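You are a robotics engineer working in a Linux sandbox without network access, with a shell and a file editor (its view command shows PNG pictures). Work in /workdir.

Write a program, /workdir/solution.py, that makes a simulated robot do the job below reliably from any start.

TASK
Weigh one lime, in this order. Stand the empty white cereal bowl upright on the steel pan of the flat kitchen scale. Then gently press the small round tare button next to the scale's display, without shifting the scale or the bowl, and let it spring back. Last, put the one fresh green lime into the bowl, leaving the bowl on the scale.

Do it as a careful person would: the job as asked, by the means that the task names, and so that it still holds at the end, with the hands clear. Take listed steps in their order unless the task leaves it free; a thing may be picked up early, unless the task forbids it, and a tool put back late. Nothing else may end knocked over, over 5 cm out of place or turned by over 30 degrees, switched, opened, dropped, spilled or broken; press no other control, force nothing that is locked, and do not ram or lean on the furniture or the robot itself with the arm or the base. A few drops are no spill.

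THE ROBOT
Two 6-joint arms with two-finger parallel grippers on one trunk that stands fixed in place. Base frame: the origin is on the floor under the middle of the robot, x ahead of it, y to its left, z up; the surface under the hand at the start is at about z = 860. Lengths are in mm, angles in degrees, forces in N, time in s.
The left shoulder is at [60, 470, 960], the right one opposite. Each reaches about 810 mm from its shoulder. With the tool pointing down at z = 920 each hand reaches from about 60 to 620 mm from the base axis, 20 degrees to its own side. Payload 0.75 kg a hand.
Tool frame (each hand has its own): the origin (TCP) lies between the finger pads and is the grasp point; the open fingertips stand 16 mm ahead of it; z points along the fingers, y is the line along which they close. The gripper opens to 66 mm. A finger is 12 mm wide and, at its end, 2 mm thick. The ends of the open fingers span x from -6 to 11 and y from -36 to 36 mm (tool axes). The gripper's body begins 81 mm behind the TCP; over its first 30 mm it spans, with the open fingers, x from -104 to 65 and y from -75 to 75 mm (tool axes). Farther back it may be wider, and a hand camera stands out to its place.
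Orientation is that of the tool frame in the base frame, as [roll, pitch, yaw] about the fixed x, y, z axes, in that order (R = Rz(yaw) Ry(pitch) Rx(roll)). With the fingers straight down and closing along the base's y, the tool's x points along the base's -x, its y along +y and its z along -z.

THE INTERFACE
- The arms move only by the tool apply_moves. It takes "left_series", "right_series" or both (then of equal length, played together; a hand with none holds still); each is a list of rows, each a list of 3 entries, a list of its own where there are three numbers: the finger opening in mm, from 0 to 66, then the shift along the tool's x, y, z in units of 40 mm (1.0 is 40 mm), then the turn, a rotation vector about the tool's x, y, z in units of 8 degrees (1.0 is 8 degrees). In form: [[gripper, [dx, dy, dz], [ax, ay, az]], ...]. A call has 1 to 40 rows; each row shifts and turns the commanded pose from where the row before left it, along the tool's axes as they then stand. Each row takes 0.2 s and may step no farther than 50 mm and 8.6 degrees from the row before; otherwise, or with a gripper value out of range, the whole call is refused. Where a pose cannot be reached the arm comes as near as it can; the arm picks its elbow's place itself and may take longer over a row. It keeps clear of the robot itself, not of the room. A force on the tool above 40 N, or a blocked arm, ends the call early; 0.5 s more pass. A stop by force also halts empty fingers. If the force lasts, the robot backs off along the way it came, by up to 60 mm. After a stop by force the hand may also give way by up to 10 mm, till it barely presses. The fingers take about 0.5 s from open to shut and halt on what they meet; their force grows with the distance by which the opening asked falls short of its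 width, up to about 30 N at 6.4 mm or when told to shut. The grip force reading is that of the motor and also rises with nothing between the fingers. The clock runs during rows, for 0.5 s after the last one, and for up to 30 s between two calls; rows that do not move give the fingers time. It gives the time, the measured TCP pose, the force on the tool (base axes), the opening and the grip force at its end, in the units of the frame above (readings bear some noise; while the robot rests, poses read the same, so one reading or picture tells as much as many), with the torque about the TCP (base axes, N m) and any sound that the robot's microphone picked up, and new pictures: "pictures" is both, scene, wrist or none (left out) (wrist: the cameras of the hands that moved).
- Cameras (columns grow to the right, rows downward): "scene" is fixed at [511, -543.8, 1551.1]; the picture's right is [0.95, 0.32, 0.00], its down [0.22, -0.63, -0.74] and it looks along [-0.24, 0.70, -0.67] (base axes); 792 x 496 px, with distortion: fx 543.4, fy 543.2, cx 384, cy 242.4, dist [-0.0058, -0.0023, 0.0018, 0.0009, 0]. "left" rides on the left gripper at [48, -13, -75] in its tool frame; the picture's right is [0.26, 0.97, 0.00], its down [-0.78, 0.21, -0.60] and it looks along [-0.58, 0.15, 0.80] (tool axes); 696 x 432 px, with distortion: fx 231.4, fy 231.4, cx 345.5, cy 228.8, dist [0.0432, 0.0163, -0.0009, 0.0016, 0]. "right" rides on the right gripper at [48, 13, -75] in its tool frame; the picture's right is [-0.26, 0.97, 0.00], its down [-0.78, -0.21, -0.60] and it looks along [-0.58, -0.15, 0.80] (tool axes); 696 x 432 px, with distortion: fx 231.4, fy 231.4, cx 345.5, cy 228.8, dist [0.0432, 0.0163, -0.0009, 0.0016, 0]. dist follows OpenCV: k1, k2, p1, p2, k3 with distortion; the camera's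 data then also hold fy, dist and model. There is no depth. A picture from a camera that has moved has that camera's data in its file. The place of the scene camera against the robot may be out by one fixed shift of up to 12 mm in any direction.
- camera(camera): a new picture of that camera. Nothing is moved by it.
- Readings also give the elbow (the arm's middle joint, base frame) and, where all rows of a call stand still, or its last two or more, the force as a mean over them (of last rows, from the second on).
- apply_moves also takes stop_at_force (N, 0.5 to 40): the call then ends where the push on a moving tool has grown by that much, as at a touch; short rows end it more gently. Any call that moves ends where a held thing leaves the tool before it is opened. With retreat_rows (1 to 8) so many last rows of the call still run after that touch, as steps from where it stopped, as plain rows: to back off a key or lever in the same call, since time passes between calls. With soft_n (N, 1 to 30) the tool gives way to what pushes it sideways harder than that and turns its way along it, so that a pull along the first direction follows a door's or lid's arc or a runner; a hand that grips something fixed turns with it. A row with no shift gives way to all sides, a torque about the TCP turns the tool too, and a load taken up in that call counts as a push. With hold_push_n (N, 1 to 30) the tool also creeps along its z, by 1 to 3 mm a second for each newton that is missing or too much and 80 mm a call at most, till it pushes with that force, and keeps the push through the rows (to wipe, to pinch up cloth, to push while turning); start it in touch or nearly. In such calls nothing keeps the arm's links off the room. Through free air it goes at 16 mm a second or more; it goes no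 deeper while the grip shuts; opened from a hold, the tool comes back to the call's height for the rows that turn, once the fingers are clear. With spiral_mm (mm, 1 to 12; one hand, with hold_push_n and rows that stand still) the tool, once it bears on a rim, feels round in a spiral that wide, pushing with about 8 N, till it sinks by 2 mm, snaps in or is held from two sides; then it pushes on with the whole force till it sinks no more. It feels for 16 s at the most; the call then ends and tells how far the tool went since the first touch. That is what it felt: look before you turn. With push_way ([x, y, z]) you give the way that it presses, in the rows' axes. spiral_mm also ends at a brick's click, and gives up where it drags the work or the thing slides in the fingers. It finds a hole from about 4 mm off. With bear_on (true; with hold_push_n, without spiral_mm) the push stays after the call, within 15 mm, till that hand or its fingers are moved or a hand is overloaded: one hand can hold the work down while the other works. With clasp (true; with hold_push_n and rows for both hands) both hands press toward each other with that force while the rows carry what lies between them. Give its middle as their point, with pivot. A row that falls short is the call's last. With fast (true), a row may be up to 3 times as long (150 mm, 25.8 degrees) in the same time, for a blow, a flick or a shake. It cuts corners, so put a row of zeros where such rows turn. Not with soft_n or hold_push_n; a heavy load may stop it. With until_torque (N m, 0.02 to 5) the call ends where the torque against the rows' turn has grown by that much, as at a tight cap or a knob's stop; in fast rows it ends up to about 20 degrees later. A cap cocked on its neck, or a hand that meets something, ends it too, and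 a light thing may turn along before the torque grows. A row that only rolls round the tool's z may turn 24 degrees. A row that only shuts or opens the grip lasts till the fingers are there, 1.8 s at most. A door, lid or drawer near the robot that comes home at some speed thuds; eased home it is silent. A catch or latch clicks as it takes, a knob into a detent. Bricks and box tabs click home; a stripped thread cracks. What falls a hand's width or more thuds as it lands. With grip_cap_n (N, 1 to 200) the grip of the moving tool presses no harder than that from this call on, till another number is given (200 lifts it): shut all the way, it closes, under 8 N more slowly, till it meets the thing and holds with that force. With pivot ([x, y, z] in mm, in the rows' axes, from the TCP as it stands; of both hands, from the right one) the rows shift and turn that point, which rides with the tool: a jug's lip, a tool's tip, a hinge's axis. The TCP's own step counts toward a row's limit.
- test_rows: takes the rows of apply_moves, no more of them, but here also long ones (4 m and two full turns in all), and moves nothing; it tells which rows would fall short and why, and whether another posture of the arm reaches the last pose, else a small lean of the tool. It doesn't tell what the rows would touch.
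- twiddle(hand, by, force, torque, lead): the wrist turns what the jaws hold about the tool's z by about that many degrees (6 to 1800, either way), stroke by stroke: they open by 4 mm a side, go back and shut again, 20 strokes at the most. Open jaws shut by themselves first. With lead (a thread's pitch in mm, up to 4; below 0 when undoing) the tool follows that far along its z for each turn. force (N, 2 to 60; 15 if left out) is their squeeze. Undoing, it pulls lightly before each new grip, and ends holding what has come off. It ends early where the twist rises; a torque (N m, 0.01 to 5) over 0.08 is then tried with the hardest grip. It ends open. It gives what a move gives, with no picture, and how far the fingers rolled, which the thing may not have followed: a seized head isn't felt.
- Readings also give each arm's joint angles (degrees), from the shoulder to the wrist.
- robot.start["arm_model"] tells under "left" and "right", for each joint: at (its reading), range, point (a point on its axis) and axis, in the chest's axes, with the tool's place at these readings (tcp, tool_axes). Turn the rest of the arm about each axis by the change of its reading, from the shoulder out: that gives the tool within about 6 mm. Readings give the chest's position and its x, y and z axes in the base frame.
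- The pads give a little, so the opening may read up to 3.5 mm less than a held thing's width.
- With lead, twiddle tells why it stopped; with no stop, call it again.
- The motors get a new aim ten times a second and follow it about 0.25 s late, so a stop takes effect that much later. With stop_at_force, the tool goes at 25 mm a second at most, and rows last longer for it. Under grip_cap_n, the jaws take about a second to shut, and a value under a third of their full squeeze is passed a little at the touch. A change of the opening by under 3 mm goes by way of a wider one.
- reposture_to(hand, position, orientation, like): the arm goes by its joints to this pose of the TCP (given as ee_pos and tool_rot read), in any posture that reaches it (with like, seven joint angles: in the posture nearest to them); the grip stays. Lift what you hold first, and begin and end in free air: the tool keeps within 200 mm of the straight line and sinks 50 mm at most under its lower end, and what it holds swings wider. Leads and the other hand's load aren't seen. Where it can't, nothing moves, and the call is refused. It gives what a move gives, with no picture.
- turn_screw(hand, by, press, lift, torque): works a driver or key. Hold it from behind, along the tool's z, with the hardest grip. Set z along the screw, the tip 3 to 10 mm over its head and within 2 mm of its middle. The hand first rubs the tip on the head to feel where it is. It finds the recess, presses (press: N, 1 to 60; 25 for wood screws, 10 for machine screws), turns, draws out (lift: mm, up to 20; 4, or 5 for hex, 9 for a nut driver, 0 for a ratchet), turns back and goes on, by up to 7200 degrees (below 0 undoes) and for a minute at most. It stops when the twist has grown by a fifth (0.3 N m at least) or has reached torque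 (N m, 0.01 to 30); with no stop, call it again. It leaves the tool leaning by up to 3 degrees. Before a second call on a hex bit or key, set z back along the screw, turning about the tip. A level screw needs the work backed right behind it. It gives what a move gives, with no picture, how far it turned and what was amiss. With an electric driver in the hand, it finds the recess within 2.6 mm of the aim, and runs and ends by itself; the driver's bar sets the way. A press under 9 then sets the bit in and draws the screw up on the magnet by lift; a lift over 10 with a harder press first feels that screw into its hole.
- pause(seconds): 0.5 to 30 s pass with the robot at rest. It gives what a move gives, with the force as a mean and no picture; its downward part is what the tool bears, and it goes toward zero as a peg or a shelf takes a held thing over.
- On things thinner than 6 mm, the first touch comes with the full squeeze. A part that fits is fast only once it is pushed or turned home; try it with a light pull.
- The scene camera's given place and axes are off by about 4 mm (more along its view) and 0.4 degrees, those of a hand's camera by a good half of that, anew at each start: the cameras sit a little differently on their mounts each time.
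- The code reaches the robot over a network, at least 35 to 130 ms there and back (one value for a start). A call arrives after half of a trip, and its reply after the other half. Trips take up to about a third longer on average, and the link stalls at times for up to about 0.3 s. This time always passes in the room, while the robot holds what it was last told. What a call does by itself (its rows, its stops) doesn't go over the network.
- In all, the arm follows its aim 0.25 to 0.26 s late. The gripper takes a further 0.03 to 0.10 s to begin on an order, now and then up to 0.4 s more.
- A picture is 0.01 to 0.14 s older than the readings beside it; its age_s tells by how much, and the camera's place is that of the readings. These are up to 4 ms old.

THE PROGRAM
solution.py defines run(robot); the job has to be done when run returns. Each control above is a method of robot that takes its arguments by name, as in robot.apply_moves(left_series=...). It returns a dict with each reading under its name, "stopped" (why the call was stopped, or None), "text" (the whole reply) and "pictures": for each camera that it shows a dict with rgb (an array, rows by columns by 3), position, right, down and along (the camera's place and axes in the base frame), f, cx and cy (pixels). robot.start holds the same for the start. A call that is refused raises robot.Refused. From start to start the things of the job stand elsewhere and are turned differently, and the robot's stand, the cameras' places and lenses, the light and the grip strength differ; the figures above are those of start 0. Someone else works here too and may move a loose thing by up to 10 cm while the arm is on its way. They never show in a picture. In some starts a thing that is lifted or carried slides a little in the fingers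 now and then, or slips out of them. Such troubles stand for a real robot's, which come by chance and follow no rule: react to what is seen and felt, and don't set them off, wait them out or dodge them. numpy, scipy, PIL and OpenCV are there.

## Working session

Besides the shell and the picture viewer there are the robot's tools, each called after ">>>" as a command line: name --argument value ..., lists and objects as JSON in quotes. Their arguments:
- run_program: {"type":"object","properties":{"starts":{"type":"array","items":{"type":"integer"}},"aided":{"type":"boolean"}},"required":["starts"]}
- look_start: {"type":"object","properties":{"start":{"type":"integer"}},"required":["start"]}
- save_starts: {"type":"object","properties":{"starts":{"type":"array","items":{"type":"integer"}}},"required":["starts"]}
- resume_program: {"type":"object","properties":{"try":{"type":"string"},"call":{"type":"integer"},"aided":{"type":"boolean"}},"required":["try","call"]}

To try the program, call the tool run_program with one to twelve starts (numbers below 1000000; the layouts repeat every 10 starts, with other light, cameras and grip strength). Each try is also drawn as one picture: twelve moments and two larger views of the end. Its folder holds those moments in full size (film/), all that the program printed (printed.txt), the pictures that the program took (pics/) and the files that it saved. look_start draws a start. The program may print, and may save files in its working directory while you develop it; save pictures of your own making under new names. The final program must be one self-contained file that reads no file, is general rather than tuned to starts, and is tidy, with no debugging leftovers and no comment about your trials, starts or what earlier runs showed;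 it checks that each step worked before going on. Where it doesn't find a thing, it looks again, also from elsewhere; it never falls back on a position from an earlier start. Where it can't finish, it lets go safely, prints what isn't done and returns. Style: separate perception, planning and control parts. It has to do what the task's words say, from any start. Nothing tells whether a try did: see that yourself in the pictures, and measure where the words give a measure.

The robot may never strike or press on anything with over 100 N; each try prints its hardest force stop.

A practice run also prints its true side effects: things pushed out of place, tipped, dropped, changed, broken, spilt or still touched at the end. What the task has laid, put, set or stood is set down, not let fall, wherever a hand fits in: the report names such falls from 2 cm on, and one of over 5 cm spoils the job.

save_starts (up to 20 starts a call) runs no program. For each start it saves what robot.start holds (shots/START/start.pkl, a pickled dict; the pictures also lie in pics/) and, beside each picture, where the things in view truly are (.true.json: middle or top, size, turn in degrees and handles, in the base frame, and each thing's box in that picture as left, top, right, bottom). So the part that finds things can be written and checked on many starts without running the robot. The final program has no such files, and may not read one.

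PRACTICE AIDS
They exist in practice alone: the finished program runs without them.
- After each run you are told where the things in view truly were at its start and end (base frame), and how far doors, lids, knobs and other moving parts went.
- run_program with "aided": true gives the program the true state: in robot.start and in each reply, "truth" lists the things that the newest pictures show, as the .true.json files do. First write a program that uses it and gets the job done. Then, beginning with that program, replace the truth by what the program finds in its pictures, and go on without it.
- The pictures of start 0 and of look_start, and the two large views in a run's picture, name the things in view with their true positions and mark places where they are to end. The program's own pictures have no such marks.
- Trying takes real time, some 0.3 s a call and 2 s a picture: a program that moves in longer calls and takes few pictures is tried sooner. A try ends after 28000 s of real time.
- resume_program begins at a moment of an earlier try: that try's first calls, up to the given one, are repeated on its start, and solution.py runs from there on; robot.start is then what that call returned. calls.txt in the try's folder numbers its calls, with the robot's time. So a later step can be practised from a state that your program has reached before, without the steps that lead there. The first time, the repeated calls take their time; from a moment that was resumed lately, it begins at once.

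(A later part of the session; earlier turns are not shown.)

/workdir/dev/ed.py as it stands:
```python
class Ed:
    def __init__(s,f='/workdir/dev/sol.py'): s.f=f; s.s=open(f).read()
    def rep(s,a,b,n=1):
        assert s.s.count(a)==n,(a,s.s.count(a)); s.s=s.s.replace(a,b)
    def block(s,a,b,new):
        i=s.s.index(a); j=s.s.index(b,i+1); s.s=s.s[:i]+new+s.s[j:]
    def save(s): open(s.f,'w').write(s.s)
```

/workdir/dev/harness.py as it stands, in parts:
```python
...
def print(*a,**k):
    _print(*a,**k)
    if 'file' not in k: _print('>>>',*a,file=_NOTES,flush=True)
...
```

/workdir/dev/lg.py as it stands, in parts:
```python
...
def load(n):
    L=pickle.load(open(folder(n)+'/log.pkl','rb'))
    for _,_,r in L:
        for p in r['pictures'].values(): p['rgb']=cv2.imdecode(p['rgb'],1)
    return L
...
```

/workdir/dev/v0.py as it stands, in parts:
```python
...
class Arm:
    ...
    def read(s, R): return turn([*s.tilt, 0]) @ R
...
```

View /tmp/m.png

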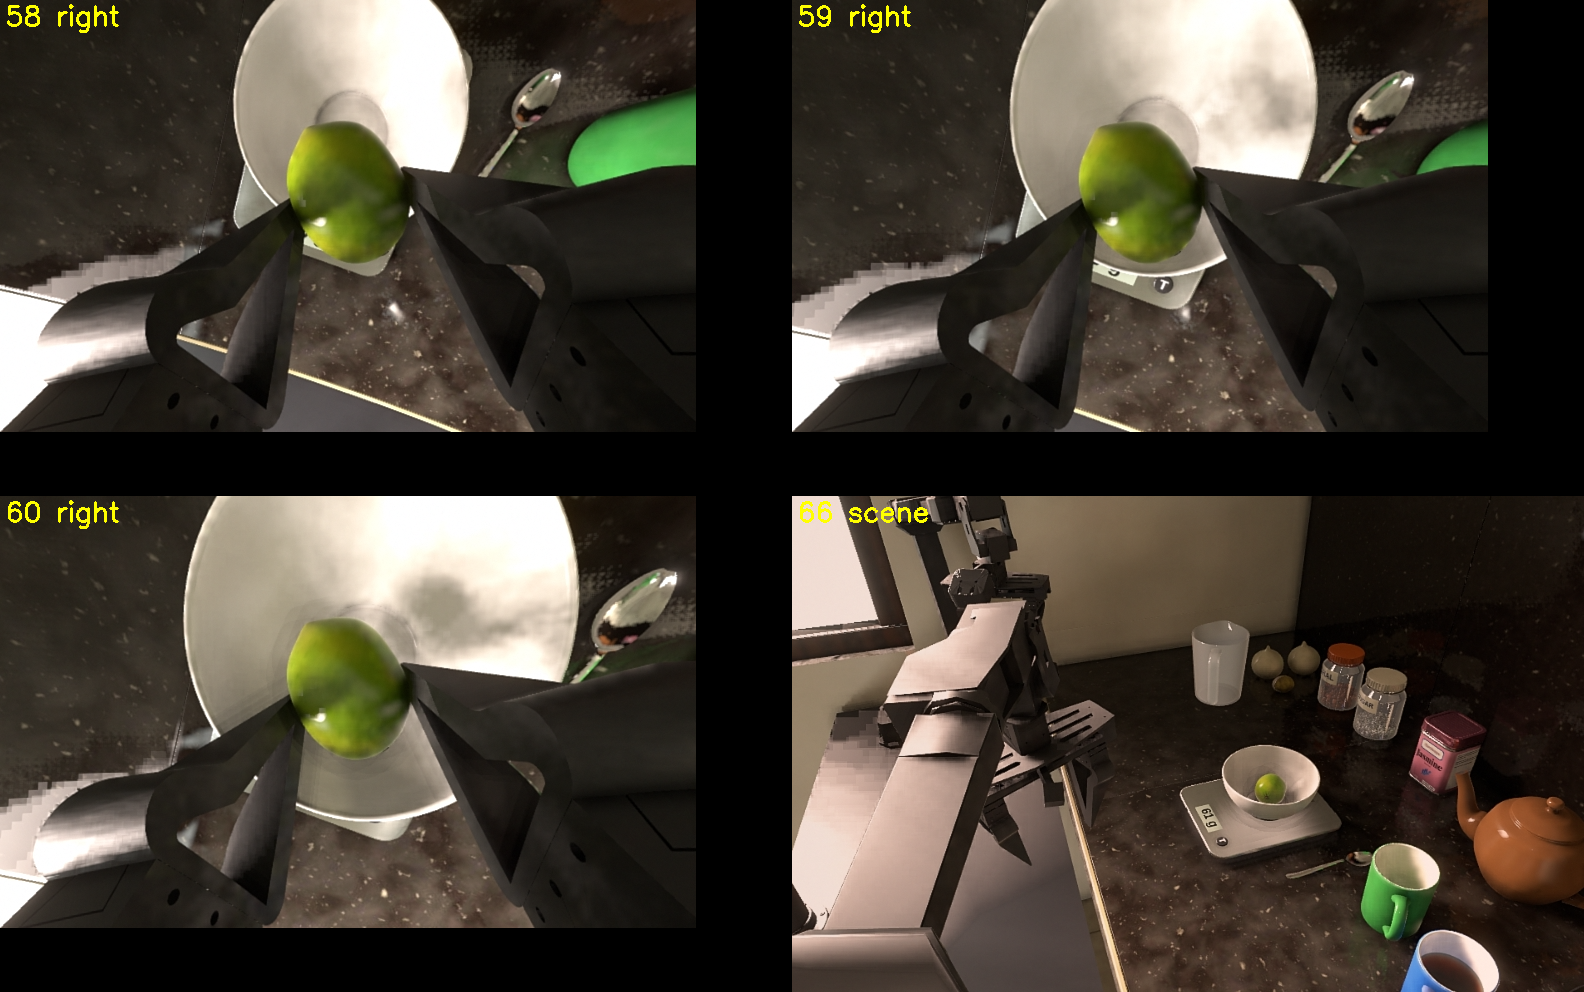

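```bash
cd /workdir/dev && python - <<'EOF'
from ed import Ed
e=Ed()
e.rep('for height in range(6, 16):','for height in range(8, 16):')
e.save()
EOF
cp sol.py sol_v18.py
cat > t24.py <<'EOF'
import pickle,glob,numpy as np,collections
C=collections.Counter(); n=0
for d in sorted(glob.glob('/workdir/runs/01[2-9]_*')+glob.glob('/workdir/runs/02[67]_*')):
    try: L=pickle.load(open(d+'/log.pkl','rb'))
    except Exception: continue
    n+=1; last={}; touched=set()
    for i,(nm,kw,r) in enumerate(L):
        for h in('left','right'):
            if h+'_series' in kw and kw[h+'_series'][0][0]==0:
                w=r[h+'_gripper_width']
                if 1.2<w<25: touched|={'cereal bowl','kitchen scale'} if 0 else {'cereal bowl'}
                elif w>30: touched.add('lime')
        for t in r.get('truth',[]):
            k=t['name']
            if k in('mug',) or 'centre' not in t: continue
            if k in last and k not in touched and np.linalg.norm(np.subtract(t['centre'],last[k]))>12 and k in('lime','cereal bowl','kitchen scale','teaspoon','measuring jug'):
                C[k]+=1; print(d.split('/')[-1],i,k,np.subtract(t['centre'],last[k]),end='; ')
            last[k]=t['centre']
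print(); print(n,C)
EOF
python t24.py
awk 'length>120{print FILENAME": "FNR}' sol.py; python -m pyflakes sol.py 2>&1 | head; python - <<'EOF'
import ast,re,collections
s=open('sol.py').read(); t=ast.parse(s)
names=[n.name for n in ast.walk(t) if isinstance(n,(ast.FunctionDef,ast.ClassDef))]+[x.id for n in t.body if isinstance(n,ast.Assign) for g in n.targets for x in ast.walk(g) if isinstance(x,ast.Name)]
print('unused',[n for n in names if len(re.findall(r'\b'+n+r'\b',s))<2])
print(re.findall(r'\bopen\(|truth|pickle|import os',s), len(s.splitlines()))
EOF
grep -n "#" sol.py | grep -v -- '----'
```

```text
012_start18 9 cereal bowl [ 59. -11.   0.]; 012_start18 10 cereal bowl [31. -6.  0.]; 012_start27 8 cereal bowl [-24.  57.   0.]; 012_start27 9 cereal bowl [-13.  31.   0.]; 012_start28 9 cereal bowl [-8. 50.  0.]; 012_start31 9 cereal bowl [-69.  -9.   0.]; 012_start5 9 cereal bowl [-70.  52.   0.]; 013_start33 9 cereal bowl [-52.  34.   0.]; 013_start34 9 cereal bowl [-40.  73.   0.]; 013_start39 9 cereal bowl [ 47. -41.   0.]; 013_start40 9 cereal bowl [-46.  51.   0.]; 014_start38 9 cereal bowl [-92. -14.   0.]; 014_start44 9 cereal bowl [-48.  55.   0.]; 014_start47 9 cereal bowl [-38. -41.   0.]; 014_start49 9 cereal bowl [ 77. -47.   0.]; 015_start54 9 cereal bowl [-51.  32.   0.]; 015_start61 9 cereal bowl [ 24. -45.   0.]; 015_start63 9 cereal bowl [-64.  32.   0.]; 016_start65 9 cereal bowl [ 80. -34.   0.]; 017_start75 9 cereal bowl [60.  3.  0.]; 018_start88 8 cereal bowl [-44.  37.   0.]; 019_start103 9 cereal bowl [-23.  47.   0.]; 019_start106 9 cereal bowl [ 61. -36.   0.]; 026_start109 8 cereal bowl [ 40. -42.   0.]; 026_start111 14 kitchen scale [ 13. -36.   0.]; 027_start122 9 cereal bowl [-52.  40.   0.]; 027_start123 9 cereal bowl [ 74. -14.   0.];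 027_start128 9 cereal bowl [-50.  77.   0.]; 
120 Counter({'cereal bowl': 27, 'kitchen scale': 1})
python3.13: No module named pyflakes
unused ['run']
[] 1176
16:# Shapes and geometry
25:# The scale's origin is the middle of its top; x points away from the display.
36:# The bowl's origin is the middle of its rim; its wall is given as (radius, height).
45:# Points of the hand are in the tool frame; a finger's y counts outward from its pad.
138:# Perception
238:# An outline is a function of the eye's place in the thing's frame; it gives edge points and their tangents.
527:# Planning
745:# Control
933:# The job
978:    # Looking
1058:    # The steps
```

```bash
cd /workdir && cp dev/sol.py solution.py && tail -8 solution.py && ls runs | sed 's/.*start//' | sort -n | tail -1
```

```text
        else:
            print("Done: the bowl is on the scale, tared, with the lime in it.")


def run(robot):
    job = Job(robot)
    job.work()
    job.finish()
128
```

>>> run_program --starts '[1000,2001,3002,4003,5004,6005,7006,8007,9008,10009,11010,12013]'

```text
start 1000: the program ran to its end; ended at 123 s after 65 calls; force stops 0; side effects: none; picture: runs/028_start1000/film.png
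truly, at the start (base frame, mm): cereal bowl middle [490.0, 230.0, 894.0], turned -90.0 degrees; kitchen scale pan top [548.0, 30.0, 878.0], turned -90.0 degrees; kitchen scale tare button middle [444.0, -25.0, 879.0], slid to -0.0 (shut 0.0, open 2.0); lime middle [423.0, -167.0, 883.0], turned -149.0 degrees; kitchen scale middle [530.0, 30.0, 869.0], turned -90.0 degrees; teaspoon middle [580.0, -110.0, 867.0], turned -5.0 degrees; mug middle [600.0, -220.0, 907.0], turned -130.0 degrees
truly, at the end (base frame, mm): cereal bowl middle [541.0, 19.0, 912.0], turned -105.0 degrees; kitchen scale pan top [548.0, 30.0, 878.0], turned -90.0 degrees; kitchen scale tare button middle [444.0, -25.0, 879.0], slid to -0.0 (shut 0.0, open 2.0); lime middle [548.0, 32.0, 909.0], turned -115.0 degrees
truly, parts that move: kitchen scale tare button slides from 0 (shut) to 2 (open) mm: -0 at the start, -0 to 2 on the way, -0 at the end; kettle switch turns from 0 (shut) to 14 (open) degrees: 0 at the start, 0 to 0 on the way, 0 at the end
Done: the bowl is on the scale, tared, with the lime in it.

start 2001: the program ran to its end; ended at 115 s after 64 calls; force stops 0; side effects: none; picture: runs/028_start2001/film.png
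truly, at the start (base frame, mm): cereal bowl middle [440.0, 180.0, 894.0], turned -90.0 degrees; kitchen scale pan top [498.0, -20.0, 878.0], turned -90.0 degrees; kitchen scale tare button middle [394.0, -75.0, 879.0], slid to -0.0 (shut 0.0, open 2.0); lime middle [294.0, -253.0, 883.0], turned 163.0 degrees; kitchen scale middle [480.0, -20.0, 869.0], turned -90.0 degrees; measuring jug middle [560.0, 350.0, 932.0], turned -120.0 degrees; teaspoon middle [530.0, -160.0, 867.0], turned -5.0 degrees; mug middle [550.0, -270.0, 907.0], turned -130.0 degrees; mug middle [510.0, -390.0, 907.0], turned -160.0 degrees
truly, at the end (base frame, mm): cereal bowl middle [500.0, -24.0, 912.0], turned -100.0 degrees; kitchen scale pan top [498.0, -20.0, 878.0], turned -90.0 degrees; kitchen scale tare button middle [394.0, -75.0, 879.0], slid to -0.0 (shut 0.0, open 2.0); lime middle [510.0, -20.0, 909.0], turned -137.0 degrees; mug middle [510.0, -390.0, 907.0], turned -160.0 degrees; mug middle [550.0, -270.0, 907.0], turned -130.0 degrees
truly, parts that move: kitchen scale tare button slides from 0 (shut) to 2 (open) mm: -0 at the start, -0 to 2 on the way, -0 at the end; kettle switch turns from 0 (shut) to 14 (open) degrees: 0 at the start, 0 to 0 on the way, 0 at the end
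Done: the bowl is on the scale, tared, with the lime in it.

start 3002: the program ran to its end; ended at 127 s after 70 calls; force stops 0; side effects: none; picture: runs/028_start3002/film.png
truly, at the start (base frame, mm): cereal bowl middle [440.0, 180.0, 894.0], turned -90.0 degrees; kitchen scale pan top [498.0, -20.0, 878.0], turned -90.0 degrees; kitchen scale tare button middle [394.0, -75.0, 879.0], slid to -0.0 (shut 0.0, open 2.0); lime middle [406.0, -253.0, 883.0], turned -101.0 degrees; kitchen scale middle [480.0, -20.0, 869.0], turned -90.0 degrees; teaspoon middle [530.0, -160.0, 867.0], turned -5.0 degrees; mug middle [550.0, -270.0, 907.0], turned -130.0 degrees; measuring jug middle [560.0, 350.0, 932.0], turned -120.0 degrees; mug middle [510.0, -390.0, 907.0], turned -160.0 degrees
truly, at the end (base frame, mm): cereal bowl middle [498.0, -29.0, 912.0], turned -100.0 degrees; kitchen scale pan top [498.0, -20.0, 878.0], turned -90.0 degrees; kitchen scale tare button middle [394.0, -75.0, 879.0], slid to -0.0 (shut 0.0, open 2.0); lime middle [504.0, -21.0, 909.0], turned 33.0 degrees; mug middle [510.0, -390.0, 907.0], turned -160.0 degrees
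truly, parts that move: kitchen scale tare button slides from 0 (shut) to 2 (open) mm: -0 at the start, -0 to 2 on the way, -0 at the end; kettle switch turns from 0 (shut) to 14 (open) degrees: 0 at the start, 0 to 0 on the way, 0 at the end; kettle lid turns from 0 (shut) to 82 (open) degrees: -0 at the start, -0 to -0 on the way, -0 at the end
Done: the bowl is on the scale, tared, with the lime in it.

start 4003: the program ran to its end; ended at 135 s after 68 calls; force stops 0; side effects: none; picture: runs/028_start4003/film.png
truly, at the start (base frame, mm): cereal bowl middle [490.0, 230.0, 894.0], turned -90.0 degrees; kitchen scale pan top [548.0, 30.0, 878.0], turned -90.0 degrees; kitchen scale tare button middle [444.0, -25.0, 879.0], slid to -0.0 (shut 0.0, open 2.0); lime middle [282.0, -59.0, 883.0], turned 122.0 degrees; kitchen scale middle [530.0, 30.0, 869.0], turned -90.0 degrees; teaspoon middle [580.0, -110.0, 867.0], turned -5.0 degrees; mug middle [600.0, -220.0, 907.0], turned -130.0 degrees; measuring jug middle [610.0, 400.0, 932.0], turned -120.0 degrees; mug middle [560.0, -340.0, 907.0], turned -160.0 degrees
truly, at the end (base frame, mm): cereal bowl middle [547.0, 29.0, 912.0], turned -104.0 degrees; kitchen scale tare button middle [444.0, -25.0, 879.0], slid to -0.0 (shut 0.0, open 2.0); lime middle [557.0, 23.0, 909.0], turned -83.0 degrees
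truly, parts that move: kitchen scale tare button slides from 0 (shut) to 2 (open) mm: -0 at the start, -0 to 2 on the way, -0 at the end
Done: the bowl is on the scale, tared, with the lime in it.

start 5004: the program ran to its end; ended at 120 s after 66 calls; force stops 0; side effects: none; picture: runs/028_start5004/film.png
truly, at the start (base frame, mm): cereal bowl middle [440.0, 180.0, 894.0], turned -90.0 degrees; kitchen scale pan top [498.0, -20.0, 878.0], turned -90.0 degrees; kitchen scale tare button middle [394.0, -75.0, 879.0], slid to -0.0 (shut 0.0, open 2.0); lime middle [431.0, -272.0, 883.0], turned 146.0 degrees; kitchen scale middle [480.0, -20.0, 869.0], turned -90.0 degrees; teaspoon middle [530.0, -160.0, 867.0], turned -5.0 degrees; mug middle [550.0, -270.0, 907.0], turned -130.0 degrees; measuring jug middle [560.0, 350.0, 932.0], turned -120.0 degrees; mug middle [510.0, -390.0, 907.0], turned -160.0 degrees
truly, at the end (base frame, mm): cereal bowl middle [500.0, -19.0, 912.0], turned -99.0 degrees; kitchen scale pan top [498.0, -20.0, 878.0], turned -90.0 degrees; kitchen scale tare button middle [394.0, -75.0, 879.0], slid to -0.0 (shut 0.0, open 2.0); lime middle [512.0, -10.0, 909.0], turned -133.0 degrees
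truly, parts that move: kitchen scale tare button slides from 0 (shut) to 2 (open) mm: -0 at the start, -0 to 2 on the way, -0 at the end
Done: the bowl is on the scale, tared, with the lime in it.

start 6005: the program ran to its end; ended at 120 s after 65 calls; force stops 0; side effects: none; picture: runs/028_start6005/film.png
truly, at the start (base frame, mm): cereal bowl middle [490.0, 180.0, 894.0], turned -90.0 degrees; kitchen scale pan top [548.0, -20.0, 878.0], turned -90.0 degrees; kitchen scale tare button middle [444.0, -75.0, 879.0], slid to -0.0 (shut 0.0, open 2.0); lime middle [340.0, -230.0, 883.0], turned -170.0 degrees; kitchen scale middle [530.0, -20.0, 869.0], turned -90.0 degrees; teaspoon middle [580.0, -160.0, 867.0], turned -5.0 degrees; mug middle [600.0, -270.0, 907.0], turned -130.0 degrees
truly, at the end (base frame, mm): cereal bowl middle [550.0, -24.0, 912.0], turned -100.0 degrees; kitchen scale tare button middle [444.0, -75.0, 879.0], slid to -0.0 (shut 0.0, open 2.0); lime middle [559.0, -10.0, 910.0], turned -141.0 degrees
truly, parts that move: kitchen scale tare button slides from 0 (shut) to 2 (open) mm: -0 at the start, -0 to 2 on the way, -0 at the end
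Done: the bowl is on the scale, tared, with the lime in it.

start 7006: the program ran to its end; ended at 117 s after 66 calls; force stops 0; side effects: none; picture: runs/028_start7006/film.png
truly, at the start (base frame, mm): cereal bowl middle [440.0, 180.0, 894.0], turned -90.0 degrees; kitchen scale pan top [498.0, -20.0, 878.0], turned -90.0 degrees; kitchen scale tare button middle [394.0, -75.0, 879.0], slid to -0.0 (shut 0.0, open 2.0); lime middle [381.0, -233.0, 883.0], turned -155.0 degrees; kitchen scale middle [480.0, -20.0, 869.0], turned -90.0 degrees; teaspoon middle [530.0, -160.0, 867.0], turned -5.0 degrees; mug middle [550.0, -270.0, 907.0], turned -130.0 degrees; mug middle [510.0, -390.0, 907.0], turned -160.0 degrees; measuring jug middle [560.0, 350.0, 932.0], turned -120.0 degrees
truly, at the end (base frame, mm): cereal bowl middle [497.0, -18.0, 912.0], turned -100.0 degrees; kitchen scale tare button middle [394.0, -75.0, 879.0], slid to -0.0 (shut 0.0, open 2.0); lime middle [504.0, -7.0, 909.0], turned -138.0 degrees
truly, parts that move: kitchen scale tare button slides from 0 (shut) to 2 (open) mm: -0 at the start, -0 to 2 on the way, -0 at the end
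Done: the bowl is on the scale, tared, with the lime in it.

start 8007: the program ran to its end; ended at 119 s after 65 calls; force stops 0; side effects: none; picture: runs/028_start8007/film.png
truly, at the start (base frame, mm): cereal bowl middle [440.0, 180.0, 894.0], turned -90.0 degrees; kitchen scale pan top [498.0, -20.0, 878.0], turned -90.0 degrees; kitchen scale tare button middle [394.0, -75.0, 879.0], slid to -0.0 (shut 0.0, open 2.0); lime middle [295.0, -225.0, 883.0], turned -6.0 degrees; kitchen scale middle [480.0, -20.0, 869.0], turned -90.0 degrees; teaspoon middle [530.0, -160.0, 867.0], turned -5.0 degrees; mug middle [550.0, -270.0, 907.0], turned -130.0 degrees; mug middle [510.0, -390.0, 907.0], turned -160.0 degrees; measuring jug middle [560.0, 350.0, 932.0], turned -120.0 degrees
truly, at the end (base frame, mm): cereal bowl middle [499.0, -20.0, 912.0], turned -100.0 degrees; kitchen scale tare button middle [394.0, -75.0, 879.0], slid to -0.0 (shut 0.0, open 2.0); lime middle [510.0, -12.0, 909.0], turned 39.0 degrees
truly, parts that move: kitchen scale tare button slides from 0 (shut) to 2 (open) mm: -0 at the start, -0 to 2 on the way, -0 at the end
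Done: the bowl is on the scale, tared, with the lime in it.

start 9008: the program ran to its end; ended at 124 s after 63 calls; force stops 0; side effects: none; picture: runs/028_start9008/film.png
truly, at the start (base frame, mm): cereal bowl middle [490.0, 230.0, 894.0], turned -90.0 degrees; kitchen scale pan top [548.0, 30.0, 878.0], turned -90.0 degrees; kitchen scale tare button middle [444.0, -25.0, 879.0], slid to -0.0 (shut 0.0, open 2.0); lime middle [302.0, -168.0, 883.0], turned 123.0 degrees; kitchen scale middle [530.0, 30.0, 869.0], turned -90.0 degrees; teaspoon middle [580.0, -110.0, 867.0], turned -5.0 degrees; measuring jug middle [610.0, 400.0, 932.0], turned -120.0 degrees; mug middle [600.0, -220.0, 907.0], turned -130.0 degrees
truly, at the end (base frame, mm): cereal bowl middle [538.0, 26.0, 912.0], turned -110.0 degrees; kitchen scale pan top [548.0, 30.0, 878.0], turned -90.0 degrees; kitchen scale tare button middle [444.0, -25.0, 879.0], slid to -0.0 (shut 0.0, open 2.0); lime middle [546.0, 38.0, 909.0], turned -118.0 degrees
truly, parts that move: kitchen scale tare button slides from 0 (shut) to 2 (open) mm: -0 at the start, -0 to 2 on the way, -0 at the end
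Done: the bowl is on the scale, tared, with the lime in it.

start 10009: the program ran to its end; ended at 128 s after 73 calls; force stops 0; side effects: none; picture: runs/028_start10009/film.png
truly, at the start (base frame, mm): cereal bowl middle [440.0, 180.0, 894.0], turned -90.0 degrees; kitchen scale pan top [498.0, -20.0, 878.0], turned -90.0 degrees; kitchen scale tare button middle [394.0, -75.0, 879.0], slid to -0.0 (shut 0.0, open 2.0); lime middle [283.0, -53.0, 883.0], turned -172.0 degrees; kitchen scale middle [480.0, -20.0, 869.0], turned -90.0 degrees; measuring jug middle [560.0, 350.0, 932.0], turned -120.0 degrees; teaspoon middle [530.0, -160.0, 867.0], turned -5.0 degrees; mug middle [550.0, -270.0, 907.0], turned -130.0 degrees; mug middle [510.0, -390.0, 907.0], turned -160.0 degrees
truly, at the end (base frame, mm): cereal bowl middle [497.0, -20.0, 912.0], turned -109.0 degrees; kitchen scale pan top [498.0, -20.0, 878.0], turned -90.0 degrees; kitchen scale tare button middle [394.0, -75.0, 879.0], slid to -0.0 (shut 0.0, open 2.0); lime middle [508.0, -12.0, 909.0], turned -134.0 degrees
truly, parts that move: kitchen scale tare button slides from 0 (shut) to 2 (open) mm: -0 at the start, -0 to 2 on the way, -0 at the end
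Done: the bowl is on the scale, tared, with the lime in it.

start 11010: the program ran to its end; ended at 131 s after 73 calls; force stops 0; side effects: none; picture: runs/028_start11010/film.png
truly, at the start (base frame, mm): cereal bowl middle [490.0, 230.0, 894.0], turned -90.0 degrees; kitchen scale pan top [548.0, 30.0, 878.0], turned -90.0 degrees; kitchen scale tare button middle [444.0, -25.0, 879.0], slid to -0.0 (shut 0.0, open 2.0); lime middle [423.0, -167.0, 883.0], turned -149.0 degrees; kitchen scale middle [530.0, 30.0, 869.0], turned -90.0 degrees; teaspoon middle [580.0, -110.0, 867.0], turned -5.0 degrees; mug middle [600.0, -220.0, 907.0], turned -130.0 degrees; measuring jug middle [610.0, 400.0, 932.0], turned -120.0 degrees
truly, at the end (base frame, mm): cereal bowl middle [539.0, 17.0, 912.0], turned -109.0 degrees; kitchen scale pan top [548.0, 30.0, 878.0], turned -90.0 degrees; kitchen scale tare button middle [444.0, -25.0, 879.0], slid to -0.0 (shut 0.0, open 2.0); lime middle [545.0, 31.0, 909.0], turned -120.0 degrees
truly, parts that move: kitchen scale tare button slides from 0 (shut) to 2 (open) mm: -0 at the start, -0 to 2 on the way, -0 at the end
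Done: the bowl is on the scale, tared, with the lime in it.

start 12013: the program ran to its end; ended at 132 s after 67 calls; force stops 0; side effects: none; picture: runs/028_start12013/film.png
truly, at the start (base frame, mm): cereal bowl middle [490.0, 230.0, 894.0], turned -90.0 degrees; kitchen scale pan top [548.0, 30.0, 878.0], turned -90.0 degrees; kitchen scale tare button middle [444.0, -25.0, 879.0], slid to -0.0 (shut 0.0, open 2.0); lime middle [282.0, -59.0, 883.0], turned 122.0 degrees; kitchen scale middle [530.0, 30.0, 869.0], turned -90.0 degrees; teaspoon middle [580.0, -110.0, 867.0], turned -5.0 degrees; mug middle [600.0, -220.0, 907.0], turned -130.0 degrees; measuring jug middle [610.0, 400.0, 932.0], turned -120.0 degrees; mug middle [560.0, -340.0, 907.0], turned -160.0 degrees
truly, at the end (base frame, mm): cereal bowl middle [551.0, 25.0, 912.0], turned -109.0 degrees; kitchen scale tare button middle [444.0, -25.0, 879.0], slid to -0.0 (shut 0.0, open 2.0); lime middle [559.0, 9.0, 910.0], turned -62.0 degrees
truly, parts that move: kitchen scale tare button slides from 0 (shut) to 2 (open) mm: -0 at the start, -0 to 2 on the way, -0 at the end
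Done: the bowl is on the scale, tared, with the lime in it.
```

```bash
cd /workdir && cmp solution.py dev/sol.py && echo same && ls runs | tail -15 && wc -l solution.py
```

```text
same
027_start126
027_start127
027_start128
028_start1000
028_start10009
028_start11010
028_start12013
028_start2001
028_start3002
028_start4003
028_start5004
028_start6005
028_start7006
028_start8007
028_start9008
1176 solution.py
```

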